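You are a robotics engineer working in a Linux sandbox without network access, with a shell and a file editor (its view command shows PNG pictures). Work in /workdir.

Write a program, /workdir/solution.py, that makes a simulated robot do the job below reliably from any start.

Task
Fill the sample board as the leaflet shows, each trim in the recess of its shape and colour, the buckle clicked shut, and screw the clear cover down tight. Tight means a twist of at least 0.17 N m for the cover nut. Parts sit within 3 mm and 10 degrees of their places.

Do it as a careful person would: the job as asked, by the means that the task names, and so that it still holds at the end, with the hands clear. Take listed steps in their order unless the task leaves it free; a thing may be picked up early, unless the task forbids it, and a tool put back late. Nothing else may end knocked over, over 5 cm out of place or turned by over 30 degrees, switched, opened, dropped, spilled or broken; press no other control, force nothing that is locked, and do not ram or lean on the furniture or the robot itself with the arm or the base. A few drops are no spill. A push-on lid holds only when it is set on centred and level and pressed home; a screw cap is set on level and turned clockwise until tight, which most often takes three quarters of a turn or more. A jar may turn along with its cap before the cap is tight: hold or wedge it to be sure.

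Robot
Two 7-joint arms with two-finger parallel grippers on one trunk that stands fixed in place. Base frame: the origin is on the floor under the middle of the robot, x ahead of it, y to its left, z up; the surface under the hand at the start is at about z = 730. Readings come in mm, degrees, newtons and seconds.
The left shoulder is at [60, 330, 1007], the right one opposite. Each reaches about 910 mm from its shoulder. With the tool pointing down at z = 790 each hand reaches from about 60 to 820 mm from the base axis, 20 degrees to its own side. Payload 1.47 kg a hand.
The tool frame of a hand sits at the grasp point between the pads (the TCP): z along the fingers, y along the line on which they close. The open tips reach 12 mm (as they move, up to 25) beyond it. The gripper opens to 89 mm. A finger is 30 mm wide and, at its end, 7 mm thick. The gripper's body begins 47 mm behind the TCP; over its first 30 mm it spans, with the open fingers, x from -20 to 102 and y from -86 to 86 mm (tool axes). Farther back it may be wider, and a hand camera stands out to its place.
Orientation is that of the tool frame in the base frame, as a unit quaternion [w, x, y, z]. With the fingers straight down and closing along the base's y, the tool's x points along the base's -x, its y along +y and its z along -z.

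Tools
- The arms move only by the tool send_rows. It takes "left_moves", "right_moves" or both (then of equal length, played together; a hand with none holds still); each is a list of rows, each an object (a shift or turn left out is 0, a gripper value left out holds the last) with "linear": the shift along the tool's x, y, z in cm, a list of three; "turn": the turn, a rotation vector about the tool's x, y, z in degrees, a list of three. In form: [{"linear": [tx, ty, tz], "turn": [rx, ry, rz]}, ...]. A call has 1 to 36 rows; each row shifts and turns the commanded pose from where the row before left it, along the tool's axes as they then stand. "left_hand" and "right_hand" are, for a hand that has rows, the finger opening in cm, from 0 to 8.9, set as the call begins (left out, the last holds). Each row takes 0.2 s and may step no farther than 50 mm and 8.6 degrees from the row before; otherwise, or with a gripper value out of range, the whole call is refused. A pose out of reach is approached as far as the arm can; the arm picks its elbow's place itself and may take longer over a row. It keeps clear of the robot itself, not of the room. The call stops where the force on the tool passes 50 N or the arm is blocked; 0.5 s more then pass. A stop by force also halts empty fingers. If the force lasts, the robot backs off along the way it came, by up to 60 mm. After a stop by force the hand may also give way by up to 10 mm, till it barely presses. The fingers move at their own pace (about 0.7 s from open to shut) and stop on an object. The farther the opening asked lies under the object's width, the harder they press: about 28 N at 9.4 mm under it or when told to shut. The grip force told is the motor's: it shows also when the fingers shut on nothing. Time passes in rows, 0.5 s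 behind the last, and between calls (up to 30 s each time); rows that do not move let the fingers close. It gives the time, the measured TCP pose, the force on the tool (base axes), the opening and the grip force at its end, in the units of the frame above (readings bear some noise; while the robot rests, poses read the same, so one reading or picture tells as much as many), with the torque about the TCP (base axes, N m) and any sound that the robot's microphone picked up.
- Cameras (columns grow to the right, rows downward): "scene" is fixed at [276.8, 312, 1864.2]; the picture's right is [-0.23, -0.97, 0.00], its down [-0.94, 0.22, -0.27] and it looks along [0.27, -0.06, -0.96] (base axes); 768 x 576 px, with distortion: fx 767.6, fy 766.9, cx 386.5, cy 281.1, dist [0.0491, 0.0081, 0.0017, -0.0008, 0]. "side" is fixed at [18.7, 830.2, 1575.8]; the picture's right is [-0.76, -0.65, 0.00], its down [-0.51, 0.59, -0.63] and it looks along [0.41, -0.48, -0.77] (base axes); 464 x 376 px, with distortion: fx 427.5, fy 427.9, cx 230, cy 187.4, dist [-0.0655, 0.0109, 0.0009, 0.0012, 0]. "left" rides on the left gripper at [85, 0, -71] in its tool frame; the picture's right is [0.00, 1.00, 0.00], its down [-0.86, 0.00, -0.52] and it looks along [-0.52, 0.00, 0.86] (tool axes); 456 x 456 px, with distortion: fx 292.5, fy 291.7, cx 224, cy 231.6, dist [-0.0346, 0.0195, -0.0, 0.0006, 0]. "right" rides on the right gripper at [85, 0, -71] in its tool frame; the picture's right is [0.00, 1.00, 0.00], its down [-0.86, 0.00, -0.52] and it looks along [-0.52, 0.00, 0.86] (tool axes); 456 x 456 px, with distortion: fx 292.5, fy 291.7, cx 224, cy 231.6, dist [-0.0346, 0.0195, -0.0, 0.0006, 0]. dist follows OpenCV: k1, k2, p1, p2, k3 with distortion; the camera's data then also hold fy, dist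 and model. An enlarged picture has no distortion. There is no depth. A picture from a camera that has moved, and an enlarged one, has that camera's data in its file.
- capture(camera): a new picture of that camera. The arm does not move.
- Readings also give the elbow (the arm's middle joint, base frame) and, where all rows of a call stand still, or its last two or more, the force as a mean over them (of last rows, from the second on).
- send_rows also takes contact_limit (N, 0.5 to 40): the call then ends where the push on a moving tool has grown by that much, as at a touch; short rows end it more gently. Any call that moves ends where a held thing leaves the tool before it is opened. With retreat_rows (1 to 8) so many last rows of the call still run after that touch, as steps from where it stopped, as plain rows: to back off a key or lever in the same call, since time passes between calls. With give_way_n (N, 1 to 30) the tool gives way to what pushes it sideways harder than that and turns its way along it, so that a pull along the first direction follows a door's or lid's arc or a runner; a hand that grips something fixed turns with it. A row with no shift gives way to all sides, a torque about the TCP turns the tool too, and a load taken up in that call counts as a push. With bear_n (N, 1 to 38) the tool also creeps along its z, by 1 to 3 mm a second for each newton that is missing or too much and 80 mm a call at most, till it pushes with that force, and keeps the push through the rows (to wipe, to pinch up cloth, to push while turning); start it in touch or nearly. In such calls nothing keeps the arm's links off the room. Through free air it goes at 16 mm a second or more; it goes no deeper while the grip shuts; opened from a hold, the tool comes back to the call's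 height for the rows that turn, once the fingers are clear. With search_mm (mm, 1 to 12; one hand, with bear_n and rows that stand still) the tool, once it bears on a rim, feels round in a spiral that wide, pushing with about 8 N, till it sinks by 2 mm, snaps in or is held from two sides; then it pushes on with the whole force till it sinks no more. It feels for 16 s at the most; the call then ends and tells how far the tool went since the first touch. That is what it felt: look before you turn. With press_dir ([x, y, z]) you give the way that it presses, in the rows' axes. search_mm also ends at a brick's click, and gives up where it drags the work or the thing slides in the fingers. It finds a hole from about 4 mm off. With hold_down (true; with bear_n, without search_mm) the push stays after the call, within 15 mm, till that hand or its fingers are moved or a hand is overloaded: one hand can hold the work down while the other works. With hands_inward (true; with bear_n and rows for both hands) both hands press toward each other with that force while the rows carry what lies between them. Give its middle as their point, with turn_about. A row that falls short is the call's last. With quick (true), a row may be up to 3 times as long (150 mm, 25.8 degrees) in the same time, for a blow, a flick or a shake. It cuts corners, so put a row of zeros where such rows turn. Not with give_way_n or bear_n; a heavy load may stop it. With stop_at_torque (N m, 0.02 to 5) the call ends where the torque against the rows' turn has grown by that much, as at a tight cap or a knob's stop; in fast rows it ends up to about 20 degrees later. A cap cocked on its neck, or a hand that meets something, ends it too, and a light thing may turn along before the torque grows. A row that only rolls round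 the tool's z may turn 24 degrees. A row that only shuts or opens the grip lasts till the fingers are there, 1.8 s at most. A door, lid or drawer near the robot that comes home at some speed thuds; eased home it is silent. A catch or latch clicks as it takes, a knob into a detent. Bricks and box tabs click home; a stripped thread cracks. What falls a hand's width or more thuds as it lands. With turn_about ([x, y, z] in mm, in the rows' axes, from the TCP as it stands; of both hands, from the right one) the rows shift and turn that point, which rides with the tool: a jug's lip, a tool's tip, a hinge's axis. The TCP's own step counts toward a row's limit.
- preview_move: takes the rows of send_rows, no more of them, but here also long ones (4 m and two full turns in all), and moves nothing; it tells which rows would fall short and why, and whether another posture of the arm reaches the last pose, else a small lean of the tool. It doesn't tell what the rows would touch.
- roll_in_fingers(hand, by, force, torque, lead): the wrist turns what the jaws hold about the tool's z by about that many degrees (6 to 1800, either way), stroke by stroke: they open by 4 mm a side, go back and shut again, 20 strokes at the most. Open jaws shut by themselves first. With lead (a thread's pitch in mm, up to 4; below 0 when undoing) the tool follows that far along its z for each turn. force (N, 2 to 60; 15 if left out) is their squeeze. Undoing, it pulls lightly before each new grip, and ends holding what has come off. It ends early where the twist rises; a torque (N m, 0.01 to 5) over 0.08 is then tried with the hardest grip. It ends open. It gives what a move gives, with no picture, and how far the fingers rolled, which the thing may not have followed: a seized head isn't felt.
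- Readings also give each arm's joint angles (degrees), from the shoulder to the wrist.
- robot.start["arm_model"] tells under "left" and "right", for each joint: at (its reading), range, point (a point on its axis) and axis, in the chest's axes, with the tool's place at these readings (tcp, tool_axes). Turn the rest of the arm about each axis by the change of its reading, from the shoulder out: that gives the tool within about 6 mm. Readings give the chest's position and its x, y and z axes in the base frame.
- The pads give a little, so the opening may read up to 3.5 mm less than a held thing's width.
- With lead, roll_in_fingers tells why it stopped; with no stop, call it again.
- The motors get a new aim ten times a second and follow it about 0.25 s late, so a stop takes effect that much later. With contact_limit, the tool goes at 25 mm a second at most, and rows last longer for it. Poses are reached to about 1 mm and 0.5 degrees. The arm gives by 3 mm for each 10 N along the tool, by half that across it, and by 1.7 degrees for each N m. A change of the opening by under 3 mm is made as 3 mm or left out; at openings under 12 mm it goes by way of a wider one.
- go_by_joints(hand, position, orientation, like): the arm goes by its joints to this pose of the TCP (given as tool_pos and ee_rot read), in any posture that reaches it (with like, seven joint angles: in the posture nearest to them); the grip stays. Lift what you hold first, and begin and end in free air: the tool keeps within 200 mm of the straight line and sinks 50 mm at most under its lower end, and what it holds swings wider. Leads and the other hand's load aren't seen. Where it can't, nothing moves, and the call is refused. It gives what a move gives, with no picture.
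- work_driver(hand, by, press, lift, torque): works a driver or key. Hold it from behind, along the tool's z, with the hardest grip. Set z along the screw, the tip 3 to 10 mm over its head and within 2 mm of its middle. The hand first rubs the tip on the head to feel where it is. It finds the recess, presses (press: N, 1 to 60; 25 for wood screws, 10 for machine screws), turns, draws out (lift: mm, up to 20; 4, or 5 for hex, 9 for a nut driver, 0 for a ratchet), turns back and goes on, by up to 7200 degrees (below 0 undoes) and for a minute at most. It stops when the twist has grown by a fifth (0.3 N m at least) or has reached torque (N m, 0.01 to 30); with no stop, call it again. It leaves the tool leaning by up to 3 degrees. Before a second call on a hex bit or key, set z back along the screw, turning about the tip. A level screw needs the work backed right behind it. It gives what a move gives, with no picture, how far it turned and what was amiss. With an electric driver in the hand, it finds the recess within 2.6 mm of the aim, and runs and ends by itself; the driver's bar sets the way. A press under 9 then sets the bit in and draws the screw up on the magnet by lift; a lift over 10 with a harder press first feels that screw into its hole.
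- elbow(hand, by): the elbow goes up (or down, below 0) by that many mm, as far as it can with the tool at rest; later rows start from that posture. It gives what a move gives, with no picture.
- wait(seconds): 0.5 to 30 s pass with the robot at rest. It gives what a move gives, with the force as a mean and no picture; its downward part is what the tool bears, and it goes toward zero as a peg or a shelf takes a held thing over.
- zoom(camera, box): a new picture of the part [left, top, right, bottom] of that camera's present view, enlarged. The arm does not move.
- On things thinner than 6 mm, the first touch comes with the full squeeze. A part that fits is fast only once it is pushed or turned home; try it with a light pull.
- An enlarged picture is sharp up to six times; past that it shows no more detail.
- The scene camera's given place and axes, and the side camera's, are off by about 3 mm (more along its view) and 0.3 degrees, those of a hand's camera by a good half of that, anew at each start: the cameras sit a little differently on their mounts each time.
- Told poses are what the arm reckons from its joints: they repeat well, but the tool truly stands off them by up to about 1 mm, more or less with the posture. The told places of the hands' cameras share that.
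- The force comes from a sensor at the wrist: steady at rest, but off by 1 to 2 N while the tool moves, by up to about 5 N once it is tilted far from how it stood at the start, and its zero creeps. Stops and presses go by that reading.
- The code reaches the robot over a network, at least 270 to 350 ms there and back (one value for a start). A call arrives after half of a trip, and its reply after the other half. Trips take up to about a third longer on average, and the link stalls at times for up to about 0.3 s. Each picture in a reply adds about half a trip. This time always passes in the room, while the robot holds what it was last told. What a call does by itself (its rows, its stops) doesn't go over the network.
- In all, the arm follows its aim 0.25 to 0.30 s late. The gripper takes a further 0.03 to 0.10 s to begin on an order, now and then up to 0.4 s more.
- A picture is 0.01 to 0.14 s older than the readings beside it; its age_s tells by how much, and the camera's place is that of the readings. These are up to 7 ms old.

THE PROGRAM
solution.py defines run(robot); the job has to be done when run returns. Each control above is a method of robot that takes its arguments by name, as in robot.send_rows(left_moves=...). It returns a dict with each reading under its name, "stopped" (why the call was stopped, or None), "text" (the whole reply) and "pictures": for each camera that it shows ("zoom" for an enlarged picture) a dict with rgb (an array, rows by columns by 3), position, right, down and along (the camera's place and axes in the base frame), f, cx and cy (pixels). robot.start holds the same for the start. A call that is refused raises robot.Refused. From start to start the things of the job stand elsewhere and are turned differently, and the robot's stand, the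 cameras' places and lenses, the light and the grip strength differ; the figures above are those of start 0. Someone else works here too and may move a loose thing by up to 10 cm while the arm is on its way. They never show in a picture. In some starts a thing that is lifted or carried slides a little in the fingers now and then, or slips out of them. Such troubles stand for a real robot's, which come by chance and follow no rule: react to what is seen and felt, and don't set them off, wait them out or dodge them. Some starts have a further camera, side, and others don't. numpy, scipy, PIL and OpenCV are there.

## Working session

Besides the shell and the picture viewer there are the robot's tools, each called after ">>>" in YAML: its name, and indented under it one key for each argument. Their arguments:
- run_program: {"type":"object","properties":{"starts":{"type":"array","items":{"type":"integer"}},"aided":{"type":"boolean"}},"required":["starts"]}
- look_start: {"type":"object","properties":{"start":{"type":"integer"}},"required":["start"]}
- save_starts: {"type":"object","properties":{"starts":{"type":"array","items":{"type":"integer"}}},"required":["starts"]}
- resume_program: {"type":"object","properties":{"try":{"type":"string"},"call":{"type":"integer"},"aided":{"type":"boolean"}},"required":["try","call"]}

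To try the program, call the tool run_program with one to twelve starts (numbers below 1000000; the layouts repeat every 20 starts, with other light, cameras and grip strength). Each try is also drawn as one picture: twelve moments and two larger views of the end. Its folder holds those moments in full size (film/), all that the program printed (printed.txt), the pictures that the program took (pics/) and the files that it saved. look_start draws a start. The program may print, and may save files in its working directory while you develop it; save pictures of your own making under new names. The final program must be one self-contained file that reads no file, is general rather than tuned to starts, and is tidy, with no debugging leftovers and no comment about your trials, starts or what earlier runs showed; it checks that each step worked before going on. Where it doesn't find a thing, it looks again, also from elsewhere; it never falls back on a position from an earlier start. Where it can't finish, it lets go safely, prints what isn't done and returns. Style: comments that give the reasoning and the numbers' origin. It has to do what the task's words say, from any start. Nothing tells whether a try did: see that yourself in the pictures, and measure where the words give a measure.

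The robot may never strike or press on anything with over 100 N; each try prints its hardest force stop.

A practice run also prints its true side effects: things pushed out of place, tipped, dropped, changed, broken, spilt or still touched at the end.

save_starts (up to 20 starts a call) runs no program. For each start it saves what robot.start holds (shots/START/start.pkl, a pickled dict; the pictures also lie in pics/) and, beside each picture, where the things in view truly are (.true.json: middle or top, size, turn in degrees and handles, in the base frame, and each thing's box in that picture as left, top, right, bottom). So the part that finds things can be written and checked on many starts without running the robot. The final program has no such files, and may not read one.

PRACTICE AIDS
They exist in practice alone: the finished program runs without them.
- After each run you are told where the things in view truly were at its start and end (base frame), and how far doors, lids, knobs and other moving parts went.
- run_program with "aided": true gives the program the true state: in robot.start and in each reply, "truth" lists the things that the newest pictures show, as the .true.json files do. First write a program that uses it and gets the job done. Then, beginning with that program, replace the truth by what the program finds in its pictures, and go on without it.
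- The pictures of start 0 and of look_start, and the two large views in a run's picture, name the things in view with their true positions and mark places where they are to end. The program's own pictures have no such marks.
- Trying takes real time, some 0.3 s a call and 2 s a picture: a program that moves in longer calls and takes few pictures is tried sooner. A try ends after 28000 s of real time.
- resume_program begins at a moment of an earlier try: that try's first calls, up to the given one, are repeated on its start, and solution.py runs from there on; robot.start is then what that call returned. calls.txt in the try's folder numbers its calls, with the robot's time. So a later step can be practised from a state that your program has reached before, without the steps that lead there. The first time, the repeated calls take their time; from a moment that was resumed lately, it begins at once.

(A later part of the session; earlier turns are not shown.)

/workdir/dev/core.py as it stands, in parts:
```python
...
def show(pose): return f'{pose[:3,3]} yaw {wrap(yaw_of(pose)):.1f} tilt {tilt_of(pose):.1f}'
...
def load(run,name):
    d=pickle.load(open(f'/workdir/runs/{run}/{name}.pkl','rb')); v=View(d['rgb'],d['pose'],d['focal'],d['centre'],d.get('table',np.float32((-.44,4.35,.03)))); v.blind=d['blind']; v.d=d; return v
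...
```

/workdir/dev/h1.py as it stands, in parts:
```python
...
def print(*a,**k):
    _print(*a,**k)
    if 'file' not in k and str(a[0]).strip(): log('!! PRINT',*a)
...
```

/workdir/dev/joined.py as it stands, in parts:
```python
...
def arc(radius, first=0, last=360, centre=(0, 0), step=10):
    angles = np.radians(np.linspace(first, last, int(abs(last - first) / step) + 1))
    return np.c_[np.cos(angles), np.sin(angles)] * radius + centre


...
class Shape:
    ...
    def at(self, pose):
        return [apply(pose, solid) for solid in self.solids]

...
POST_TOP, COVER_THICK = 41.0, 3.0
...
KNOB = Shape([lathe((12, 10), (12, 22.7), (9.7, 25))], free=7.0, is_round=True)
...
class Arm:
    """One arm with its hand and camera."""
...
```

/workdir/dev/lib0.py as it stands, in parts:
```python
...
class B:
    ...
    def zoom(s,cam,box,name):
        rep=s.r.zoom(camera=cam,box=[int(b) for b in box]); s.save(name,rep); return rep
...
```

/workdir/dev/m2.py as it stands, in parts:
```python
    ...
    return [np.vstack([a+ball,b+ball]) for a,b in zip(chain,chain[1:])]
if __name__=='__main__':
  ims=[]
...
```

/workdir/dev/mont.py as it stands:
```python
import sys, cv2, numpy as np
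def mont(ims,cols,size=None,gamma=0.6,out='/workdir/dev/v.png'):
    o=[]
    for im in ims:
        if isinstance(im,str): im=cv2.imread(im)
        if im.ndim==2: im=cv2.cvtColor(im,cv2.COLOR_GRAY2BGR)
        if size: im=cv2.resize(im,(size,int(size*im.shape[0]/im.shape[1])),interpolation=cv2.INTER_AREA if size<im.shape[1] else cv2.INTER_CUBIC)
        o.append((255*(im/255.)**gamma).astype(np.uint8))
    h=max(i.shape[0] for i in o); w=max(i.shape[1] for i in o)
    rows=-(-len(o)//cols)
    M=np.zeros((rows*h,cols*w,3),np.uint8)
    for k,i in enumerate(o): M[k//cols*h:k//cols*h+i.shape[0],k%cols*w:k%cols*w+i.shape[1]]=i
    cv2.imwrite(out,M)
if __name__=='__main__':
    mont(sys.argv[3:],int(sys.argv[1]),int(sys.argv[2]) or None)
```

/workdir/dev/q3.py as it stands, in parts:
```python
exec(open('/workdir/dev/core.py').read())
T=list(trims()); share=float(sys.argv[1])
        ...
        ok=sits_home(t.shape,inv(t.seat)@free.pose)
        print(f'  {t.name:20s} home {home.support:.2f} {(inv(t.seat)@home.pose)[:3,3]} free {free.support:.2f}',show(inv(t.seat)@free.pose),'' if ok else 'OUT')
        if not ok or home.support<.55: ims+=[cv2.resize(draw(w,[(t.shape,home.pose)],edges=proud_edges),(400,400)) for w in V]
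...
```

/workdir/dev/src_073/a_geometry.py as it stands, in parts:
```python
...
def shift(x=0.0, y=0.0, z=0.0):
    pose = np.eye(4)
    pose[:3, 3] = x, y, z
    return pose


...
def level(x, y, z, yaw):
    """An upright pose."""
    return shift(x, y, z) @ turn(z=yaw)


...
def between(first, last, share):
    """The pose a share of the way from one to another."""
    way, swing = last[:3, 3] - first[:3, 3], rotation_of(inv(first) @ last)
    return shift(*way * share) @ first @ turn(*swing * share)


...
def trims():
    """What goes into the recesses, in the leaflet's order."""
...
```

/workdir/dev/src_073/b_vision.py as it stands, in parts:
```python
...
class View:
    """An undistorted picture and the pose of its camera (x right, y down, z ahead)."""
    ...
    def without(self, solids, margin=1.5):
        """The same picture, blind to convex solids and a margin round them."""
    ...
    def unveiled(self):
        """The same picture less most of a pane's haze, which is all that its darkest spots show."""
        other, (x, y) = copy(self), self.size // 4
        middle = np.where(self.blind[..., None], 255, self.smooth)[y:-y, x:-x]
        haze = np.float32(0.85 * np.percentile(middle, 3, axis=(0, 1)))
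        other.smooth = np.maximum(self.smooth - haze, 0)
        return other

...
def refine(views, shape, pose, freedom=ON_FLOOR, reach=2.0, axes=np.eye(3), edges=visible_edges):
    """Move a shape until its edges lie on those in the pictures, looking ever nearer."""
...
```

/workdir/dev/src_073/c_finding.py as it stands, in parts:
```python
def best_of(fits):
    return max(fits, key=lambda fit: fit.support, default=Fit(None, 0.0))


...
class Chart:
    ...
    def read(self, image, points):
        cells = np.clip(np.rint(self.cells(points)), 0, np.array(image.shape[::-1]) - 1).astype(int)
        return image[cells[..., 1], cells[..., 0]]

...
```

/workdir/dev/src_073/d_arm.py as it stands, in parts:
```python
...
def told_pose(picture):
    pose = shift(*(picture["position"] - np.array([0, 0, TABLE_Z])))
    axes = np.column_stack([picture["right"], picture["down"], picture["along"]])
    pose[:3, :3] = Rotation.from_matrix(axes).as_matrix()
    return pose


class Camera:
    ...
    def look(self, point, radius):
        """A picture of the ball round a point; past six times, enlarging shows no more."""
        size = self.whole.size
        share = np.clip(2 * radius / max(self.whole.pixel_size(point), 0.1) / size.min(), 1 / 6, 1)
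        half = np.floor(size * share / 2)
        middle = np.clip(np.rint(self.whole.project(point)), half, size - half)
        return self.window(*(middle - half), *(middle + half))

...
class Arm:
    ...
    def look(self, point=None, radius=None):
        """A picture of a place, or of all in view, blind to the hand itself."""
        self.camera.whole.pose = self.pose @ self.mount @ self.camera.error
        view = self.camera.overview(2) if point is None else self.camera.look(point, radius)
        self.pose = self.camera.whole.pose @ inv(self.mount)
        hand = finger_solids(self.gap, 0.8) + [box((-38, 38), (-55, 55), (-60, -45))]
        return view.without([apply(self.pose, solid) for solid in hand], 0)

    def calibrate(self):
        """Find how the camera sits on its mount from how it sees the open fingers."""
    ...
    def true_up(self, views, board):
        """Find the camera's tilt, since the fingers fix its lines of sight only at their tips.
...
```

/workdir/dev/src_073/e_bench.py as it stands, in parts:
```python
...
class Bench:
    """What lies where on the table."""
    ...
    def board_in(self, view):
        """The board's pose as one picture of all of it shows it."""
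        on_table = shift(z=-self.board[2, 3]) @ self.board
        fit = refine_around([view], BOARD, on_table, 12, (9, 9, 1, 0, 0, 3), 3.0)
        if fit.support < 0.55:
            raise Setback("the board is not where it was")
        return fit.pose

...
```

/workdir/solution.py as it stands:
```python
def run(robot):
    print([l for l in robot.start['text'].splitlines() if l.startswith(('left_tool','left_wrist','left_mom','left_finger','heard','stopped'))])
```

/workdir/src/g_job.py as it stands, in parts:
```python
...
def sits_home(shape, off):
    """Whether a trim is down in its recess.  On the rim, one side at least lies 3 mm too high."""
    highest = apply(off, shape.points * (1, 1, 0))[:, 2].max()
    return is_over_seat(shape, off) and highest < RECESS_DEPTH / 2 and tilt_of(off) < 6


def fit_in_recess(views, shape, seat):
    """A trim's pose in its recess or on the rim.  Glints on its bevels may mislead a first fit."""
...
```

>>> resume_program:
  try: "073_start159"
  call: 656

```text
start 159: the program ran to its end; ended at 1262 s after 0 calls; force stops 0; side effects: sb nut0 is still touched; picture: runs/078_start159/film.png
truly, at the start (base frame, mm): sample rope lock middle [385.0, -75.0, 736.0], turned -40.0 degrees; sample rope lock middle [366.0, 23.0, 736.0], turned -92.0 degrees; sample rope lock middle [302.0, -47.0, 736.0], turned -95.0 degrees; sample rope lock middle [287.0, -222.0, 736.0], turned 150.0 degrees; sample rope lock middle [305.0, 158.0, 736.0], turned 130.0 degrees; narrow ladder buckle middle [470.0, -97.0, 753.0], turned -84.0 degrees; medium ladder buckle middle [476.0, -157.0, 753.0], turned -84.0 degrees; wide ladder buckle middle [462.0, -23.0, 753.0], turned -84.0 degrees; narrow strap ring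 middle [525.0, -6.0, 752.0], turned -84.0 degrees; medium strap ring middle [541.0, -150.0, 752.0], turned -84.0 degrees; wide strap ring middle [533.0, -76.0, 752.0], turned -84.0 degrees; barrel toggle middle [248.0, 72.0, 743.0], turned 67.0 degrees; barrel toggle middle [309.0, -36.0, 754.0], turned 21.0 degrees; barrel toggle middle [343.0, -197.0, 743.0], turned -49.0 degrees; buckle socket middle [286.0, -112.0, 737.0], turned 18.0 degrees; board cover middle [424.0, 612.0, 743.0], turned 66.0 degrees
truly, at the end (base frame, mm): sample rope lock middle [539.0, 349.0, 748.0], turned -91.0 degrees; sample rope lock middle [538.0, 299.0, 748.0], turned -91.0 degrees; sample rope lock middle [537.0, 250.0, 748.0], turned -90.0 degrees; sample rope lock middle [537.0, 200.0, 748.0], turned -90.0 degrees; sample rope lock middle [537.0, 150.0, 748.0], turned -90.0 degrees; narrow ladder buckle middle [476.0, 367.0, 746.0], turned -90.0 degrees; medium ladder buckle middle [477.0, 330.0, 746.0], turned -90.0 degrees; wide ladder buckle middle [477.0, 283.0, 746.0], turned -90.0 degrees; narrow strap ring middle [476.0, 228.0, 745.0], turned -91.0 degrees; medium strap ring middle [477.0, 188.0, 747.0], turned -85.0 degrees; wide strap ring middle [475.0, 138.0, 745.0], turned -91.0 degrees; barrel toggle middle [407.0, 354.0, 755.0], turned -90.0 degrees; barrel toggle middle [406.0, 316.0, 755.0], turned -92.0 degrees; buckle socket middle [406.0, 208.0, 749.0], turned -1.0 degrees; board cover middle [465.0, 250.0, 783.0], turned 90.0 degrees; buckle tongue middle [406.0, 192.0, 749.0], turned -1.0 degrees
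['left_tool_pos: [559.7, 111.5, 804.7]', 'left_wrist_force: [0.0, -0.3, 0.2]', 'left_moment: [0.01, 0.0, 0.02]', 'left_finger_gap: 21.6']
```

>>> resume_program:
  try: "073_start159"
  call: 657

```text
start 159: the program ran to its end; ended at 1264 s after 0 calls; force stops 0; side effects: none; picture: runs/079_start159/film.png
truly, at the start (base frame, mm): sample rope lock middle [385.0, -75.0, 736.0], turned -40.0 degrees; sample rope lock middle [366.0, 23.0, 736.0], turned -92.0 degrees; sample rope lock middle [302.0, -47.0, 736.0], turned -95.0 degrees; sample rope lock middle [287.0, -222.0, 736.0], turned 150.0 degrees; sample rope lock middle [305.0, 158.0, 736.0], turned 130.0 degrees; narrow ladder buckle middle [470.0, -97.0, 753.0], turned -84.0 degrees; medium ladder buckle middle [476.0, -157.0, 753.0], turned -84.0 degrees; wide ladder buckle middle [462.0, -23.0, 753.0], turned -84.0 degrees; narrow strap ring middle [525.0, -6.0, 752.0], turned -84.0 degrees; medium strap ring middle [541.0, -150.0, 752.0], turned -84.0 degrees; wide strap ring middle [533.0, -76.0, 752.0], turned -84.0 degrees; barrel toggle middle [248.0, 72.0, 743.0], turned 67.0 degrees; barrel toggle middle [309.0, -36.0, 754.0], turned 21.0 degrees; barrel toggle middle [343.0, -197.0, 743.0], turned -49.0 degrees; buckle socket middle [286.0, -112.0, 737.0], turned 18.0 degrees; board cover middle [424.0, 612.0, 743.0], turned 66.0 degrees
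truly, at the end (base frame, mm): sample rope lock middle [539.0, 349.0, 748.0], turned -91.0 degrees; sample rope lock middle [538.0, 299.0, 748.0], turned -91.0 degrees; sample rope lock middle [537.0, 250.0, 748.0], turned -90.0 degrees; sample rope lock middle [537.0, 200.0, 748.0], turned -90.0 degrees; sample rope lock middle [537.0, 150.0, 748.0], turned -90.0 degrees; narrow ladder buckle middle [476.0, 367.0, 746.0], turned -90.0 degrees; medium ladder buckle middle [477.0, 330.0, 746.0], turned -90.0 degrees; wide ladder buckle middle [477.0, 283.0, 746.0], turned -90.0 degrees; narrow strap ring middle [476.0, 228.0, 745.0], turned -91.0 degrees; medium strap ring middle [477.0, 188.0, 747.0], turned -85.0 degrees; wide strap ring middle [475.0, 138.0, 745.0], turned -91.0 degrees; barrel toggle middle [407.0, 354.0, 755.0], turned -90.0 degrees; barrel toggle middle [406.0, 316.0, 755.0], turned -92.0 degrees; buckle socket middle [406.0, 208.0, 749.0], turned -1.0 degrees; board cover middle [465.0, 250.0, 783.0], turned 90.0 degrees; buckle tongue middle [406.0, 192.0, 749.0], turned -1.0 degrees
['left_tool_pos: [559.7, 111.5, 804.7]', 'left_wrist_force: [0.1, -0.1, 0.0]', 'left_moment: [0.02, 0.0, -0.01]', 'left_finger_gap: 23.5']
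```

```bash
cd /workdir; grep -n "SQUEEZE\b" src/*.py | head -4; grep -l roll_in_fingers runs/*/solution.py dev/*.py | head
```

```text
src/d_arm.py:9:SQUEEZE = 12.0          # the full grip comes at 9.4 mm under a thing's width, or when told to shut
src/g_job.py:211:        arm.move(spanning(shut), gap=shut - SQUEEZE)
src/g_job.py:375:        arm.grip(NUT.width - SQUEEZE)
runs/012_start0/solution.py
runs/013_start0/solution.py
runs/015_start0/solution.py
dev/e_cover.py
```

```bash
cd /workdir && cat > dev/tw1.py <<'EOF'
def run(robot):
    def nut():
        t=robot.zoom(camera="left",box=[150,150,300,300])['truth']
        return [(x['yaw'],x['centre'][2]) for x in t if 'nut' in x['name']]
    print(nut())
    r=robot.send_rows(left_moves=[{'turn':[0,0,4]}]*36,stop_at_torque=0.05)
    print(r['left_joint angles'][6],r['left_moment'],r['left_finger_gap'],r['stopped'],nut())
    for k in range(70):
        r=robot.send_rows(left_moves=[{'turn':[0,0,2]}])
        print(k,r['left_joint angles'][6],r['left_moment'],r['left_finger_gap'],r['left_grip_force'],nut())
EOF
cp dev/tw1.py solution.py
```

```text
(no output)
```

>>> resume_program:
  try: "073_start159"
  call: 635
  aided: true

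```text
start 159: the program ran to its end; ended at 1345 s after 143 calls; force stops 0; side effects: sb nut0 is still touched; picture: runs/080_start159/film.png
truly, at the start (base frame, mm): sample rope lock middle [385.0, -75.0, 736.0], turned -40.0 degrees; sample rope lock middle [366.0, 23.0, 736.0], turned -92.0 degrees; sample rope lock middle [302.0, -47.0, 736.0], turned -95.0 degrees; sample rope lock middle [287.0, -222.0, 736.0], turned 150.0 degrees; sample rope lock middle [305.0, 158.0, 736.0], turned 130.0 degrees; narrow ladder buckle middle [470.0, -97.0, 753.0], turned -84.0 degrees; medium ladder buckle middle [476.0, -157.0, 753.0], turned -84.0 degrees; wide ladder buckle middle [462.0, -23.0, 753.0], turned -84.0 degrees; narrow strap ring middle [525.0, -6.0, 752.0], turned -84.0 degrees; medium strap ring middle [541.0, -150.0, 752.0], turned -84.0 degrees; wide strap ring middle [533.0, -76.0, 752.0], turned -84.0 degrees; barrel toggle middle [248.0, 72.0, 743.0], turned 67.0 degrees; barrel toggle middle [309.0, -36.0, 754.0], turned 21.0 degrees; barrel toggle middle [343.0, -197.0, 743.0], turned -49.0 degrees; buckle socket middle [286.0, -112.0, 737.0], turned 18.0 degrees; board cover middle [424.0, 612.0, 743.0], turned 66.0 degrees
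truly, at the end (base frame, mm): sample rope lock middle [539.0, 349.0, 748.0], turned -91.0 degrees; sample rope lock middle [538.0, 299.0, 748.0], turned -91.0 degrees; sample rope lock middle [537.0, 250.0, 748.0], turned -90.0 degrees; sample rope lock middle [537.0, 200.0, 748.0], turned -90.0 degrees; sample rope lock middle [537.0, 150.0, 748.0], turned -90.0 degrees; narrow ladder buckle middle [477.0, 367.0, 746.0], turned -90.0 degrees; medium ladder buckle middle [477.0, 330.0, 746.0], turned -90.0 degrees; wide ladder buckle middle [477.0, 283.0, 746.0], turned -91.0 degrees; narrow strap ring middle [476.0, 228.0, 745.0], turned -91.0 degrees; medium strap ring middle [476.0, 187.0, 745.0], turned -90.0 degrees; wide strap ring middle [475.0, 138.0, 745.0], turned -91.0 degrees; barrel toggle middle [407.0, 354.0, 755.0], turned -90.0 degrees; barrel toggle middle [406.0, 317.0, 755.0], turned -92.0 degrees; buckle socket middle [406.0, 208.0, 749.0], turned -1.0 degrees; board cover middle [465.0, 250.0, 783.0], turned 90.0 degrees; buckle tongue middle [406.0, 192.0, 749.0], turned -1.0 degrees
0.04, 0.02, 0.12] 22.0 27.3 [(-158.0, 780.0)]
26 46.3 [0.07, 0.0, 0.1] 22.0 27.6 [(-158.0, 780.0)]
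27 44.5 [0.02, 0.01, 0.09] 22.0 27.6 [(-158.0, 780.0)]
28 42.4 [0.08, 0.06, 0.08] 22.0 28.0 [(-158.0, 780.0)]
29 40.4 [-0.04, -0.01, 0.05] 21.6 28.2 [(-158.0, 780.0)]
30 38.7 [0.0, 0.01, 0.05] 21.6 28.2 [(-158.0, 780.0)]
31 36.8 [-0.01, -0.06, 0.01] 21.6 27.6 [(-158.0, 780.0)]
32 35.0 [0.04, 0.03, 0.04] 21.1 27.8 [(-158.0, 780.0)]
33 33.3 [0.0, -0.04, 0.15] 21.1 28.3 [(-158.0, 780.0)]
34 31.7 [0.01, 0.0, 0.14] 21.1 27.8 [(-158.0, 780.0)]
35 29.8 [0.08, -0.01, 0.25] 21.6 28.2 [(-159.0, 780.0)]
36 28.1 [-0.02, -0.01, 0.24] 21.6 28.2 [(-159.0, 780.0)]
37 26.0 [0.1, -0.05, 0.18] 21.6 27.9 [(-159.0, 780.0)]
38 24.4 [-0.01, -0.1, 0.18] 22.0 27.7 [(-159.0, 780.0)]
39 22.4 [0.02, 0.0, 0.18] 22.0 27.3 [(-159.0, 780.0)]
40 20.6 [-0.04, 0.06, 0.08] 22.0 27.9 [(-159.0, 780.0)]
41 18.8 [-0.04, 0.01, 0.13] 22.0 28.6 [(-159.0, 780.0)]
42 17.0 [-0.03, 0.06, 0.06] 22.0 27.8 [(-159.0, 780.0)]
43 14.9 [0.03, -0.02, 0.08] 22.0 27.9 [(-159.0, 780.0)]
44 12.9 [-0.05, 0.01, 0.05] 22.0 28.1 [(-159.0, 780.0)]
45 11.2 [0.03, -0.02, 0.05] 21.6 27.7 [(-159.0, 780.0)]
46 9.1 [0.04, -0.01, 0.01] 21.6 28.1 [(-159.0, 780.0)]
47 7.5 [-0.01, -0.01, 0.07] 21.6 28.0 [(-159.0, 780.0)]
48 6.0 [0.0, -0.06, 0.12] 21.1 27.7 [(-159.0, 780.0)]
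49 4.0 [0.01, -0.03, 0.16] 21.1 27.9 [(-159.0, 780.0)]
50 2.4 [0.04, 0.02, 0.22] 21.6 27.9 [(-159.0, 780.0)]
51 0.5 [-0.03, 0.06, 0.24] 21.6 27.3 [(-160.0, 780.0)]
52 -1.3 [0.1, -0.04, 0.18] 21.6 28.1 [(-160.0, 780.0)]
53 -3.3 [0.0, -0.03, 0.22] 21.6 28.2 [(-160.0, 780.0)]
54 -5.0 [-0.04, 0.07, 0.17] 22.0 28.2 [(-160.0, 780.0)]
55 -7.0 [0.02, 0.01, 0.17] 22.0 27.8 [(-160.0, 780.0)]
56 -8.9 [0.0, 0.02, 0.14] 22.0 28.6 [(-160.0, 780.0)]
57 -10.7 [0.04, -0.09, 0.11] 22.0 28.2 [(-160.0, 780.0)]
58 -12.6 [-0.03, 0.0, 0.03] 22.0 27.5 [(-160.0, 780.0)]
59 -14.8 [0.04, -0.05, 0.07] 22.0 27.5 [(-160.0, 780.0)]
60 -16.3 [-0.01, -0.05, 0.07] 21.6 28.1 [(-160.0, 780.0)]
61 -18.3 [0.03, -0.06, 0.03] 21.6 27.4 [(-160.0, 780.0)]
62 -20.1 [-0.03, -0.03, 0.03] 21.6 28.1 [(-160.0, 780.0)]
63 -21.9 [-0.02, 0.0, 0.1] 21.1 27.4 [(-160.0, 780.0)]
64 -23.8 [-0.02, 0.0, 0.15] 21.1 28.0 [(-160.0, 780.0)]
65 -25.4 [-0.01, 0.02, 0.2] 21.1 28.4 [(-160.0, 780.0)]
66 -27.0 [-0.03, -0.01, 0.25] 21.6 27.6 [(-160.0, 780.0)]
67 -28.9 [-0.02, -0.02, 0.23] 21.6 28.5 [(-161.0, 780.0)]
68 -30.8 [-0.02, -0.09, 0.18] 21.6 27.9 [(-161.0, 780.0)]
69 -32.7 [-0.07, 0.03, 0.17] 22.0 28.1 [(-161.0, 780.0)]
```

```bash
cd /workdir && head -30 runs/080_start159/printed.txt; cp dev/solution_073.py solution.py
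```

```text
[(-81.0, 781.0)]
95.4 [0.04, -0.09, -0.05] 22.0 stopped in row 15 (left hand): the torque grew by the amount asked; the commanded pose is now the measured one [(-138.0, 780.0)]
0 94.1 [-0.01, 0.04, 0.05] 22.0 28.2 [(-140.0, 780.0)]
1 92.2 [0.04, 0.11, 0.04] 22.0 28.1 [(-142.0, 780.0)]
2 90.3 [0.02, 0.02, 0.1] 22.0 27.9 [(-144.0, 780.0)]
3 88.6 [0.06, 0.11, 0.07] 22.0 27.7 [(-146.0, 780.0)]
4 86.7 [-0.02, -0.09, 0.14] 22.0 27.9 [(-148.0, 780.0)]
5 84.9 [0.04, -0.07, 0.16] 22.0 28.0 [(-149.0, 780.0)]
6 83.1 [0.06, -0.09, 0.14] 22.0 28.1 [(-149.0, 780.0)]
7 81.3 [0.04, -0.05, 0.12] 22.0 27.3 [(-150.0, 780.0)]
8 79.4 [0.01, 0.03, 0.08] 22.0 28.0 [(-150.0, 780.0)]
9 77.5 [-0.02, -0.02, 0.06] 22.0 27.8 [(-150.0, 780.0)]
10 75.7 [-0.01, -0.05, 0.04] 21.6 28.2 [(-150.0, 780.0)]
11 73.6 [0.02, 0.0, 0.01] 21.6 27.8 [(-150.0, 780.0)]
12 71.9 [0.06, 0.02, 0.05] 21.6 28.0 [(-150.0, 780.0)]
13 70.1 [0.0, 0.02, 0.08] 21.1 28.2 [(-150.0, 780.0)]
14 68.2 [-0.03, -0.06, 0.13] 21.1 28.0 [(-150.0, 780.0)]
15 66.5 [0.09, -0.02, 0.13] 21.1 28.1 [(-151.0, 780.0)]
16 64.8 [0.06, 0.02, 0.15] 21.1 27.8 [(-152.0, 780.0)]
17 62.9 [-0.03, -0.01, 0.18] 21.6 28.0 [(-154.0, 780.0)]
18 61.1 [0.05, -0.04, 0.24] 21.6 27.8 [(-155.0, 780.0)]
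19 59.3 [0.06, -0.03, 0.25] 21.6 27.8 [(-156.0, 780.0)]
20 57.5 [0.05, 0.01, 0.27] 21.6 27.6 [(-157.0, 780.0)]
21 55.7 [-0.01, -0.03, 0.23] 21.6 28.4 [(-158.0, 780.0)]
22 53.9 [0.05, -0.01, 0.2] 21.6 27.6 [(-158.0, 780.0)]
23 51.6 [0.07, 0.0, 0.17] 22.0 28.2 [(-158.0, 780.0)]
24 49.9 [0.1, 0.01, 0.15] 22.0 28.0 [(-158.0, 780.0)]
25 48.1 [-0.04, 0.02, 0.12] 22.0 27.3 [(-158.0, 780.0)]
26 46.3 [0.07, 0.0, 0.1] 22.0 27.6 [(-158.0, 780.0)]
27 44.5 [0.02, 0.01, 0.09] 22.0 27.6 [(-158.0, 780.0)]
```

```bash
cd /workdir && cat > dev/tw2.py <<'EOF'
import numpy as np
from scipy.spatial.transform import Rotation as R
def pose(r):
    w,x,y,z = r['left_ee_rot']; T=np.eye(4); T[:3,:3]=R.from_quat([x,y,z,w]).as_matrix(); T[:3,3]=r['left_tool_pos']; return T
def run(robot):
    rng=np.random.default_rng(2)
    home=pose(robot.start); last=[robot.start]; prev=[{}]; out=open('log.txt','w')
    def P(*a): print(*a,file=out,flush=True)
    def send(rows,**k):
        last[0]=robot.send_rows(left_moves=rows,**k); return last[0]['left_moment'][2]
    def state():
        t=robot.zoom(camera="scene",box=[0,0,768,576])['truth']
        s={(x['name'],round((x['centre'][1]-2)/12.5)):np.array(x['centre']+[x['yaw']]) for x in t if 'cover' not in x['name']}
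        d=int(sum(abs(s[k]-prev[0][k]).sum() for k in s if k in prev[0])); prev[0]=s; return d
    def nut():
        t=robot.zoom(camera="left",box=[150,150,300,300])['truth']
        return [x['yaw'] for x in t if 'nut' in x['name']]
    def goto(a):
        d=np.linalg.inv(pose(last[0]))@home
        send([{'linear':(d[:3,3]/10).tolist()}])
        by=last[0]['left_joint angles'][6]-a; c=int(abs(by)/20)+1
        send([{'turn':[0,0,by/c]}]*c)
    def grip(): send([{}],left_hand=2.4); return send([{}],left_hand=0.95)
    def rel(): send([{}],left_hand=2.4); return send([{}],left_hand=3.2)
    rel()
    P('one',[send([{}]) for _ in range(8)]); P('three',[send([{}]*3) for _ in range(8)]); P('six',[send([{}]*6) for _ in range(8)])
    P('wait',[robot.wait(seconds=1)['left_moment'][2] for _ in range(8)])
    P(last[0]['text'])
    state()
    for n in range(8):
        goto(170+rng.uniform(0,30)); g=grip()
        m=send([{'turn':[0,0,20]}]*10,stop_at_torque=0.08); P('fast',g,m,nut(),'shake',state())
        rel(); P('  rel shake',state())
        goto(170+rng.uniform(0,30)); g=grip(); ms=[]
        for k in range(20):
            ms.append(send([{'turn':[0,0,2.5]},{},{}]))
            if ms[-1]>=0.21: break
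        P('  steps',g,ms,'held',[send([{}]*3) for _ in range(3)],nut(),'shake',state())
        if n%2: P('  unwind',send([{'turn':[0,0,-1.5]},{},{}]))
        rel(); P('  rel shake',state(),nut())
        goto(100); grip(); send([{'turn':[0,0,-5]}]*20); rel(); P('  loosened',nut(),state())
EOF
cp dev/tw2.py solution.py
```

```text
(no output)
```

>>> resume_program:
  try: "073_start159"
  call: 635
  aided: true

```text
start 159: the program ran to its end; ended at 1754 s after 392 calls; force stops 0; side effects: none; picture: runs/081_start159/film.png
truly, at the start (base frame, mm): sample rope lock middle [385.0, -75.0, 736.0], turned -40.0 degrees; sample rope lock middle [366.0, 23.0, 736.0], turned -92.0 degrees; sample rope lock middle [302.0, -47.0, 736.0], turned -95.0 degrees; sample rope lock middle [287.0, -222.0, 736.0], turned 150.0 degrees; sample rope lock middle [305.0, 158.0, 736.0], turned 130.0 degrees; narrow ladder buckle middle [470.0, -97.0, 753.0], turned -84.0 degrees; medium ladder buckle middle [476.0, -157.0, 753.0], turned -84.0 degrees; wide ladder buckle middle [462.0, -23.0, 753.0], turned -84.0 degrees; narrow strap ring middle [525.0, -6.0, 752.0], turned -84.0 degrees; medium strap ring middle [541.0, -150.0, 752.0], turned -84.0 degrees; wide strap ring middle [533.0, -76.0, 752.0], turned -84.0 degrees; barrel toggle middle [248.0, 72.0, 743.0], turned 67.0 degrees; barrel toggle middle [309.0, -36.0, 754.0], turned 21.0 degrees; barrel toggle middle [343.0, -197.0, 743.0], turned -49.0 degrees; buckle socket middle [286.0, -112.0, 737.0], turned 18.0 degrees; board cover middle [424.0, 612.0, 743.0], turned 66.0 degrees
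truly, at the end (base frame, mm): sample rope lock middle [539.0, 349.0, 748.0], turned -91.0 degrees; sample rope lock middle [538.0, 300.0, 748.0], turned -91.0 degrees; sample rope lock middle [537.0, 250.0, 748.0], turned -90.0 degrees; sample rope lock middle [537.0, 200.0, 748.0], turned -90.0 degrees; sample rope lock middle [537.0, 150.0, 748.0], turned -90.0 degrees; narrow ladder buckle middle [477.0, 368.0, 746.0], turned -90.0 degrees; medium ladder buckle middle [477.0, 330.0, 746.0], turned -90.0 degrees; wide ladder buckle middle [477.0, 283.0, 746.0], turned -91.0 degrees; narrow strap ring middle [476.0, 228.0, 745.0], turned -91.0 degrees; medium strap ring middle [475.0, 187.0, 745.0], turned -90.0 degrees; wide strap ring middle [475.0, 139.0, 745.0], turned -91.0 degrees; barrel toggle middle [407.0, 354.0, 755.0], turned -90.0 degrees; barrel toggle middle [406.0, 317.0, 755.0], turned -92.0 degrees; barrel toggle middle [407.0, 278.0, 755.0], turned -91.0 degrees; buckle socket middle [406.0, 208.0, 749.0], turned -1.0 degrees; board cover middle [465.0, 250.0, 783.0], turned 90.0 degrees
```

```bash
cd /workdir && cp dev/solution_073.py solution.py; cat runs/081_start159/log.txt
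```

```text
one [0.0, 0.0, 0.0, -0.01, 0.0, -0.01, 0.0, 0.0]
three [-0.01, 0.0, 0.0, 0.0, 0.0, 0.0, -0.01, 0.0]
six [-0.01, 0.0, 0.0, 0.0, 0.0, 0.0, 0.0, 0.0]
wait [0.0, -0.01, 0.0, 0.0, 0.0, 0.0, 0.0, 0.0]
clock: 1264.1
left_tool_pos: [559.7, 111.3, 804.9]
left_ee_rot: [0.0, 0.411, 0.911, 0.0]
left_wrist_force: [0.2, 0.0, -0.2]
left_mean force: [-0.03, 0.01, -0.16]
left_moment: [-0.02, 0.01, 0.0]
left_finger_gap: 31.9
left_grip_force: 0.0
left_joint angles: [37.8, 27.3, -15.3, 109.9, 10.0, 44.2, 148.3]
left_elbow: [210.0, 231.2, 1244.1]
right_tool_pos: [172.9, -639.9, 1049.9]
right_ee_rot: [0.0, 0.819, -0.574, 0.001]
right_wrist_force: [0.2, -0.7, -0.5]
right_mean force: [0.16, -0.66, -0.44]
right_moment: [0.1, 0.03, 0.0]
right_finger_gap: 38.7
right_grip_force: 0.1
right_joint angles: [-67.3, -29.3, -2.1, 130.7, -1.1, 78.5, 1.2]
right_elbow: [21.0, -240.1, 1287.9]
left joints allow a turn about the tool's z of: [360.0, -60.0]
chest position: [0.1, 0.1, 1006.8]
chest axes: [[1.0, 0.0, 0.0], [0.0, 1.0, 0.0], [0.0, 0.0, 1.0]]
fast -0.01 -0.07 [-149.0] shake 0
  rel shake 0
  steps 0.12 [0.18, 0.19, 0.05, 0.11, 0.07, 0.06, 0.08, 0.09, 0.04, -0.06, -0.02, 0.06, 0.15, 0.17, 0.24] held [0.16, 0.19, 0.02] [-158.0] shake 3
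  rel shake 0 [-158.0]
  loosened [-74.0] 1
fast 0.01 -0.14 [-149.0] shake 15
  rel shake 0
  steps 0.06 [0.09, 0.13, 0.15, 0.23] held [0.11, 0.17, 0.11] [-157.0] shake 5
  unwind 0.0
  rel shake 1 [-158.0]
  loosened [-92.0] 0
fast -0.01 -0.08 [-142.0] shake 0
  rel shake 0
  steps 0.04 [0.07, 0.09, 0.07, 0.15, 0.15, 0.14, 0.1, 0.08, 0.07, 0.02, 0.04, 0.0, 0.08, 0.11, 0.15, 0.15, 0.22] held [0.21, 0.18, 0.07] [-158.0] shake 4
  rel shake 0 [-158.0]
  loosened [-92.0] 6
fast -0.01 -0.05 [-140.0] shake 3
  rel shake 1
  steps -0.01 [0.05, 0.11, 0.13, 0.09, 0.11, 0.05, 0.05, 0.0, 0.0, 0.08, 0.1, 0.1, 0.16, 0.12, 0.21] held [0.11, 0.1, 0.09] [-157.0] shake 0
  unwind -0.03
  rel shake 0 [-157.0]
  loosened [-91.0] 0
fast -0.01 -0.09 [-142.0] shake 0
  rel shake 0
  steps -0.05 [0.02, 0.13, 0.05, 0.18, 0.19, 0.14, 0.13, 0.07, 0.04, 0.08, 0.01, -0.02, 0.07, 0.09, 0.15, 0.19, 0.16, 0.19, 0.16, 0.11] held [0.07, 0.06, 0.02] [-158.0] shake 2
  rel shake 0 [-158.0]
  loosened [-92.0] 1
fast 0.01 -0.08 [-147.0] shake 0
  rel shake 0
  steps 0.06 [0.11, 0.09, 0.12, 0.14, 0.21] held [0.08, 0.07, 0.06] [-158.0] shake 1
  unwind -0.04
  rel shake 0 [-158.0]
  loosened [-92.0] 0
fast -0.02 -0.06 [-137.0] shake 0
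  rel shake 0
  steps 0.0 [0.02, 0.05, 0.11, 0.03, 0.1, 0.11, 0.05, 0.04, 0.03, 0.01, 0.01, 0.06, 0.12, 0.13, 0.13, 0.15, 0.24] held [0.12, 0.1, 0.11] [-158.0] shake 0
  rel shake 0 [-158.0]
  loosened [-92.0] 0
fast -0.03 -0.11 [-145.0] shake 0
  rel shake 0
  steps -0.04 [0.09, 0.11, 0.13, 0.22] held [0.16, 0.13, 0.07] [-155.0] shake 0
  unwind -0.05
  rel shake 0 [-155.0]
  loosened [-91.0] 0
```

```bash
cd /workdir && cat runs/073_start159/pics/910_zoom.json; echo; ls runs/073_start159/pics | sort -n | head -24 | tr '\n' ' '; sed -n 1,110p src/d_arm.py; nproc
```

```text
{"position": [450.0, 167.1, 1030.9], "right": [-0.9813, 0.1928, -0.0017], "down": [0.164, 0.8396, 0.5179], "along": [0.1012, 0.5079, -0.8554], "f": 1742.4, "cx": -196.5, "cy": 201.2, "age_s": 0.115}
000_left.json 000_left.png 000_right.json 000_right.png 000_scene.json 000_scene.png 000_side.json 000_side.png 001_zoom.json 001_zoom.png 002_zoom.json 002_zoom.png 005_zoom.json 005_zoom.png 006_zoom.json 006_zoom.png 009_zoom.json 009_zoom.png 010_zoom.json 010_zoom.png 011_zoom.json 011_zoom.png 012_zoom.json 012_zoom.png 

# ---------------------------------------------------------------- the arms

TABLE_Z = 730.0         # from the task's text
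DOWN = turn(y=180)      # the tool with its fingers straight down
FINGER_HALF = 15.5      # half a finger's width
WIDE_OPEN = 88.7        # what the open jaws read
SQUEEZE = 12.0          # the full grip comes at 9.4 mm under a thing's width, or when told to shut
RELEASE = 7.0           # the jaws let go by opening twice as much as their pads give


def tip_reach(gap):
    """How far the finger tips stand beyond the TCP; they swing on an arc."""
    return np.interp(gap, (0, 15, 25, 35, 45, 55, 70, WIDE_OPEN),
                     (23.9, 25.0, 24.8, 24.3, 23.1, 21.6, 18.4, 12.2))


def finger_solids(gap, margin=0.0):
    """Plate, rib and links of both fingers in the tool's frame."""
    tip, inner, outer = tip_reach(gap) + margin, gap / 2 - margin, gap / 2 + margin
    half = FINGER_HALF + margin
    plate = box((-half, half), (inner, outer + 7.6), (tip - 42, tip))
    rib = box((-8 - margin, 8 + margin), (inner, outer + 13), (tip - 42, tip - 8))
    links = np.vstack([box((-15, 15), (inner - 2, outer + 22), (tip - 40,)),
                       box((-15, 15), (max(inner - 25, 0), max(outer + 25, 62)), (-47,))])
    return [solid * (1, side, 1) for solid in (plate, rib, links) for side in (1, -1)]


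@cache
def hand_points(gap):
    """Points spread through the hand and wrist, in the tool's frame."""
    tip, pad, half = tip_reach(gap), gap / 2, FINGER_HALF
    # For each block, the points' spacing and its spans in x, y and z.
    blocks = [(3, (-half, half), (pad, pad + 7.6), (tip - 9, tip)),             # finger tip
              (6, (-half, half), (pad, pad + 13), (tip - 40, tip - 9)),         # finger
              (10, (-15, 15), (pad, max(pad + 25, 62)), (-47, tip - 40)),       # links
              (15, (-28, 28), (0, 55), (-82, -47)),                             # body
              (15, (70, 112), (0, 17), (-105, -62)),                            # camera
              (30, (-56, 70), (0, 55), (-330, -82))]                            # wrist
    points = np.vstack([box(*(np.linspace(*span, int(np.ptp(span) / step) + 2) for span in spans))
                        for step, *spans in blocks])
    return np.vstack([points, points * (1, -1, 1)])


def open_finger_tips():
    """The rubber pads and the plates behind them when the hand is wide open."""
    solids = []
    for half, end, faces in ((15.0, 10.8, (44.8, 47.3)), (15.55, 12.2, (47.0, 52.2))):
        solid = prism(rounded(-half, half, -25, end, 3.6), *faces)[:, [0, 2, 1]]
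        solids += [solid, solid * (1, -1, 1)]
    return Shape(solids)


def tip_edges(view, shape, pose):
    points, normals = visible_edges(view, shape, pose, spacing=0.7)
    near_the_end = points[:, 2] > -3    # farther up, the rib and the links break the outline
    return points[near_the_end], normals[near_the_end]


def told_pose(picture):
    pose = shift(*(picture["position"] - np.array([0, 0, TABLE_Z])))
    axes = np.column_stack([picture["right"], picture["down"], picture["along"]])
    pose[:3, :3] = Rotation.from_matrix(axes).as_matrix()
    return pose


class Camera:
    """Takes enlarged pictures only, since they come without distortion."""

    def __init__(self, robot, name):
        picture = robot.start["pictures"][name]
        self.robot, self.name = robot, name
        self.whole = View(picture["rgb"], told_pose(picture), picture["f"],
                          (picture["cx"], picture["cy"]))
        self.error = np.eye(4)      # its true pose in the frame of the told one

    def window(self, left, top, right, bottom):
        bounds = [int(left), int(top), int(right), int(bottom)]
        picture = self.robot.zoom(camera=self.name, box=bounds)["pictures"]["zoom"]
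        self.whole.pose = told_pose(picture)
        return View(picture["rgb"], self.whole.pose @ self.error, picture["f"],
                    (picture["cx"], picture["cy"]), self.whole.table)

    def look(self, point, radius):
        """A picture of the ball round a point; past six times, enlarging shows no more."""
        size = self.whole.size
        share = np.clip(2 * radius / max(self.whole.pixel_size(point), 0.1) / size.min(), 1 / 6, 1)
        half = np.floor(size * share / 2)
        middle = np.clip(np.rint(self.whole.project(point)), half, size - half)
        return self.window(*(middle - half), *(middle + half))

    def overview(self, times):
        """Everything in view, pieced together from times x times overlapping pictures."""
        size, focal, centre = self.whole.size, self.whole.focal * times, self.whole.centre * times
        rgb = np.zeros((*size[::-1] * times, 3), np.uint8)
        for place in np.array(list(np.ndindex(times, times))):
            tile = self.window(*np.maximum(place * size / times - 2, 0),
                               *np.minimum((place + 1) * size / times + 2, size))
            scale = focal / tile.focal
            cv2.warpAffine(tile.rgb, np.c_[scale * np.eye(2), centre - scale * tile.centre],
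                           rgb.shape[1::-1], rgb, borderMode=cv2.BORDER_TRANSPARENT)
        view = View(rgb, tile.pose, focal, centre, self.whole.table)
        view.blind = ~rgb.any(2)
        return view


class Linkage:
    """An arm's joints, from the model that the robot gives."""

2
```

>>> save_starts:
  starts: [159,160,161,162,163,164,165,166,167,168,169,170]

```text
shots/159: start.pkl, pics/000_scene.true.json, pics/000_right.true.json, pics/000_left.true.json, pics/000_side.true.json
shots/160: start.pkl, pics/000_scene.true.json, pics/000_right.true.json, pics/000_left.true.json, pics/000_side.true.json
shots/161: start.pkl, pics/000_scene.true.json, pics/000_right.true.json, pics/000_left.true.json, pics/000_side.true.json
shots/162: start.pkl, pics/000_scene.true.json, pics/000_right.true.json, pics/000_left.true.json, pics/000_side.true.json
shots/163: start.pkl, pics/000_scene.true.json, pics/000_right.true.json, pics/000_left.true.json, pics/000_side.true.json
shots/164: start.pkl, pics/000_scene.true.json, pics/000_right.true.json, pics/000_left.true.json, pics/000_side.true.json
shots/165: start.pkl, pics/000_scene.true.json, pics/000_right.true.json, pics/000_left.true.json, pics/000_side.true.json
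shots/166: start.pkl, pics/000_scene.true.json, pics/000_right.true.json, pics/000_left.true.json, pics/000_side.true.json
shots/167: start.pkl, pics/000_scene.true.json, pics/000_right.true.json, pics/000_left.true.json, pics/000_side.true.json
shots/168: start.pkl, pics/000_scene.true.json, pics/000_right.true.json, pics/000_left.true.json, pics/000_side.true.json
shots/169: start.pkl, pics/000_scene.true.json, pics/000_right.true.json, pics/000_left.true.json, pics/000_side.true.json
shots/170: start.pkl, pics/000_scene.true.json, pics/000_right.true.json, pics/000_left.true.json, pics/000_side.true.json
```

```bash
cd /workdir && cat > dev/r1.py <<'EOF'
# rebuild the through-cover views of a finished try -> dev/tc/RUN.pkl
exec(open('/workdir/dev/core.py').read())
import os
os.makedirs('dev/tc',exist_ok=True)
for d in sorted(glob.glob(f'/workdir/runs/{sys.argv[1]}_start*')):
    n=d.split('start')[1]
    F=sorted(glob.glob(d+'/pics/*_zoom.json'),key=lambda f:int(os.path.basename(f).split('_')[0]))
    def pic(k):
        j=json.load(open(F[k])); j={a:np.array(b) if isinstance(b,list) else b for a,b in j.items()}; j['rgb']=cv2.imread(F[k][:-4]+'png')[:,:,::-1].copy(); return j
    class R:
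        start=pickle.load(open(f'/workdir/shots/{n}/start.pkl','rb')); k=0
        def zoom(s,**kw): s.k+=1; return {'pictures':{'zoom':pic(s.k-1)}}
    r=R()
    mid=(told_pose(pic(-1))[:2,3]+told_pose(pic(-20))[:2,3])/2
    arms=[Arm(r,s) for s in ('left','right')]
    for a in arms:
        if a.calibrate()<=0.85: a.calibrate()
    arm=min(arms,key=lambda a:norm(mid-a.linkage.shoulder))
    bench=Bench(); bench.board=level(*mid,0,-90)
    def wide(k): r.k=k; return arm.look()
    V=[wide(-38),wide(-19)]
    bench.board=between(*map(bench.board_in,V),.5); arm.true_up(V,bench.board)
    P={t.name:[] for t in trims()}
    for k,v in zip((-34,-15),V):
        b=bench.board_in(v); r.k=k
        for t in trims():
            w=arm.look(np.zeros(3),20); w.pose=inv(b)@w.pose
            P[t.name].append(dict(rgb=w.rgb,pose=w.pose,focal=w.focal,centre=w.centre,table=w.table,blind=w.blind))
    pickle.dump(P,open(f'dev/tc/{os.path.basename(d)}.pkl','wb')); print(d,arm.side,show(bench.board),flush=True)
EOF
cat > dev/r2.py <<'EOF'
exec(open('/workdir/dev/core.py').read())
def views_of(P,t):
    V=[]
    for d in P[t.name]:
        v=View(d['rgb'],d['pose'],d['focal'],d['centre'],d['table']); v.blind=d['blind']; V.append(v.without(KNOB.at(shift(z=POST_TOP)),4).unveiled())
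    return V
if __name__=='__main__':
  for f in sorted(glob.glob('dev/tc/*.pkl')):
    P=pickle.load(open(f,'rb')); row=[]
    for t in trims():
        V=views_of(P,t)
        home=best_of(refine(V,t.shape,shift(*o)@t.seat,(0.5,0.5,0.2,0,0,0 if t.shape.round else 1),1.0,edges=proud_edges) for o in [(0,0),*arc(.7,0,270,step=90)])
        free=fit_in_recess(V,t.shape,t.seat); off=inv(t.seat)@free.pose
        row.append(f'{home.support:.2f}/{free.support:.2f}'.replace('0.',''))
        if not sits_home(t.shape,off) or home.support<.62: print('   ',f[-10:],t.name,f'home {home.support:.2f}',show(inv(t.seat)@home.pose),f'free {free.support:.2f}',show(off))
    print(f[-7:-4],*row,flush=True)
EOF
time python3 dev/r1.py 073 && time python3 dev/r2.py
```

```text
/workdir/runs/073_start159 left [464.5  248.69   0.9 ] yaw -90.1 tilt 0.0
/workdir/runs/073_start160 left [513.08 301.11  -0.41] yaw -89.9 tilt 0.0
/workdir/runs/073_start161 left [413.8  151.49   0.52] yaw -90.0 tilt 0.0
/workdir/runs/073_start162 left [414.34 250.85   0.65] yaw -89.8 tilt 0.0
/workdir/runs/073_start163 left [413.83 249.19   1.38] yaw -89.9 tilt 0.0
/workdir/runs/073_start164 left [563.99 250.16   0.65] yaw -89.8 tilt 0.0
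/workdir/runs/073_start165 left [514.03 149.57   0.58] yaw -90.0 tilt 0.0
/workdir/runs/073_start166 left [514.77 101.2    0.93] yaw -89.6 tilt 0.0
/workdir/runs/073_start167 left [563.87 249.11   0.81] yaw -90.2 tilt 0.0
/workdir/runs/073_start168 left [413.28 149.4    0.87] yaw -89.9 tilt 0.0
/workdir/runs/073_start169 left [412.51 251.51   0.73] yaw -89.8 tilt 0.0
/workdir/runs/073_start170 left [464.33 150.48   1.34] yaw -90.1 tilt 0.0
    art159.pkl 38 mm strap ring home 0.71 [ 0.17 -0.61  0.04] yaw -0.1 tilt 0.0 free 0.66 [-0.92 -0.48  1.54] yaw 0.0 tilt 0.3
    art159.pkl 25 mm strap ring home 0.50 [-0.42  0.76  0.29] yaw 2.0 tilt 0.0 free 0.77 [-0.82  0.99  1.65] yaw 4.9 tilt 6.1
159 79/80 83/86 87/89 89/89 85/86 71/66 50/77 73/77 76/78 88/89 88/88 72/76 92/93 89/91 92/93
    art160.pkl 38 mm ladder buckle home 0.86 [ 0.74  0.3  -0.26] yaw 0.3 tilt 0.0 free 0.85 [0.72 0.26 0.26] yaw 0.4 tilt 4.3
160 82/83 86/88 88/89 90/90 78/83 75/76 82/83 82/83 86/85 91/91 88/87 78/81 92/91 89/89 84/82
    art161.pkl 38 mm ladder buckle home 0.79 [-0.68  0.26 -0.09] yaw -0.2 tilt 0.0 free 0.80 [-0.39  0.16  0.66] yaw 0.0 tilt 2.2
161 79/81 89/90 89/90 89/89 84/82 70/72 82/82 79/79 79/80 85/87 90/90 76/77 94/94 95/95 93/92
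    art162.pkl 20 mm strap ring home 0.71 [ 0.37 -0.36  0.05] yaw -0.3 tilt 0.0 free 0.74 [ 0.16 -0.39  0.58] yaw -0.1 tilt 3.8
    art162.pkl 20 mm ladder buckle home 0.83 [-0.42 -0.19  0.23] yaw 0.3 tilt 0.0 free 0.85 [ 0.44 -0.36  1.39] yaw 0.6 tilt 0.9
162 79/80 83/85 88/89 87/87 86/87 72/71 75/74 71/74 85/87 86/86 83/85 71/72 91/91 95/95 97/97
    art163.pkl 20 mm strap ring home 0.76 [-0.44  0.41 -0.17] yaw -0.5 tilt 0.0 free 0.73 [-0.63  0.24  0.42] yaw -0.2 tilt 7.1
    art163.pkl 38 mm ladder buckle home 0.84 [ 0.07 -0.7  -0.24] yaw 0.5 tilt 0.0 free 0.83 [ 0.05 -0.67  0.19] yaw 0.7 tilt 3.7
163 80/80 77/80 88/89 88/88 83/83 68/67 73/71 76/73 84/83 82/82 85/86 71/74 87/90 92/91 89/91
164 84/83 86/87 90/90 89/90 85/87 74/74 81/80 81/82 88/88 91/92 93/93 77/79 94/94 96/97 94/95
165 85/86 87/88 90/90 91/91 82/83 75/76 79/80 79/79 91/86 86/87 88/89 79/80 95/95 95/96 94/93
166 78/81 86/88 89/90 89/89 80/80 72/74 77/77 75/76 84/85 90/90 84/85 74/75 93/94 92/92 90/90
    art167.pkl 38 mm strap ring home 0.64 [-0.02  0.28  0.1 ] yaw -0.1 tilt 0.0 free 0.67 [-1.05 -0.2   2.28] yaw -0.3 tilt 2.4
    art167.pkl 20 mm strap ring home 0.75 [-0.47  0.03 -0.17] yaw -0.7 tilt 0.0 free 0.75 [-0.69 -0.02  0.53] yaw -0.0 tilt 6.9
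    art167.pkl 38 mm ladder buckle home 0.70 [-0.21 -0.03 -0.38] yaw 0.2 tilt 0.0 free 0.74 [-0.19 -0.04 -0.02] yaw -0.0 tilt 4.8
167 77/80 80/86 87/89 88/90 86/87 64/67 72/73 75/75 70/74 80/81 85/86 70/74 85/87 93/95 91/92
    art168.pkl 38 mm strap ring home 0.62 [-0.46  0.04  0.13] yaw 1.0 tilt 0.0 free 0.69 [-0.87 -0.02  1.17] yaw 0.4 tilt 4.5
    art168.pkl 25 mm strap ring home 0.67 [ 0.2  -0.37  0.06] yaw -1.5 tilt 0.0 free 0.68 [-0.26 -0.23  1.42] yaw -1.4 tilt 3.2
168 75/80 83/85 88/88 87/88 84/84 62/69 67/68 75/75 81/81 83/84 83/83 71/73 91/91 94/94 94/94
    art169.pkl 20 mm strap ring home 0.75 [ 0.31 -0.19  0.27] yaw 0.3 tilt 0.0 free 0.78 [ 0.14 -0.23  0.86] yaw 0.5 tilt 3.1
    art169.pkl 38 mm ladder buckle home 0.85 [ 0.43 -0.11  0.02] yaw 0.2 tilt 0.0 free 0.86 [ 0.44 -0.16  0.62] yaw 0.3 tilt 4.0
169 85/86 87/87 88/88 89/89 83/85 75/73 81/81 75/78 85/86 86/88 88/90 79/81 94/93 94/93 92/94
170 81/84 87/87 90/90 89/89 78/82 70/68 76/77 77/77 84/85 91/91 86/87 74/77 94/93 90/90 84/87
real	0m32.439s
user	0m31.378s
sys	0m0.581s

real	0m30.034s
user	0m30.028s
sys	0m0.119s
```

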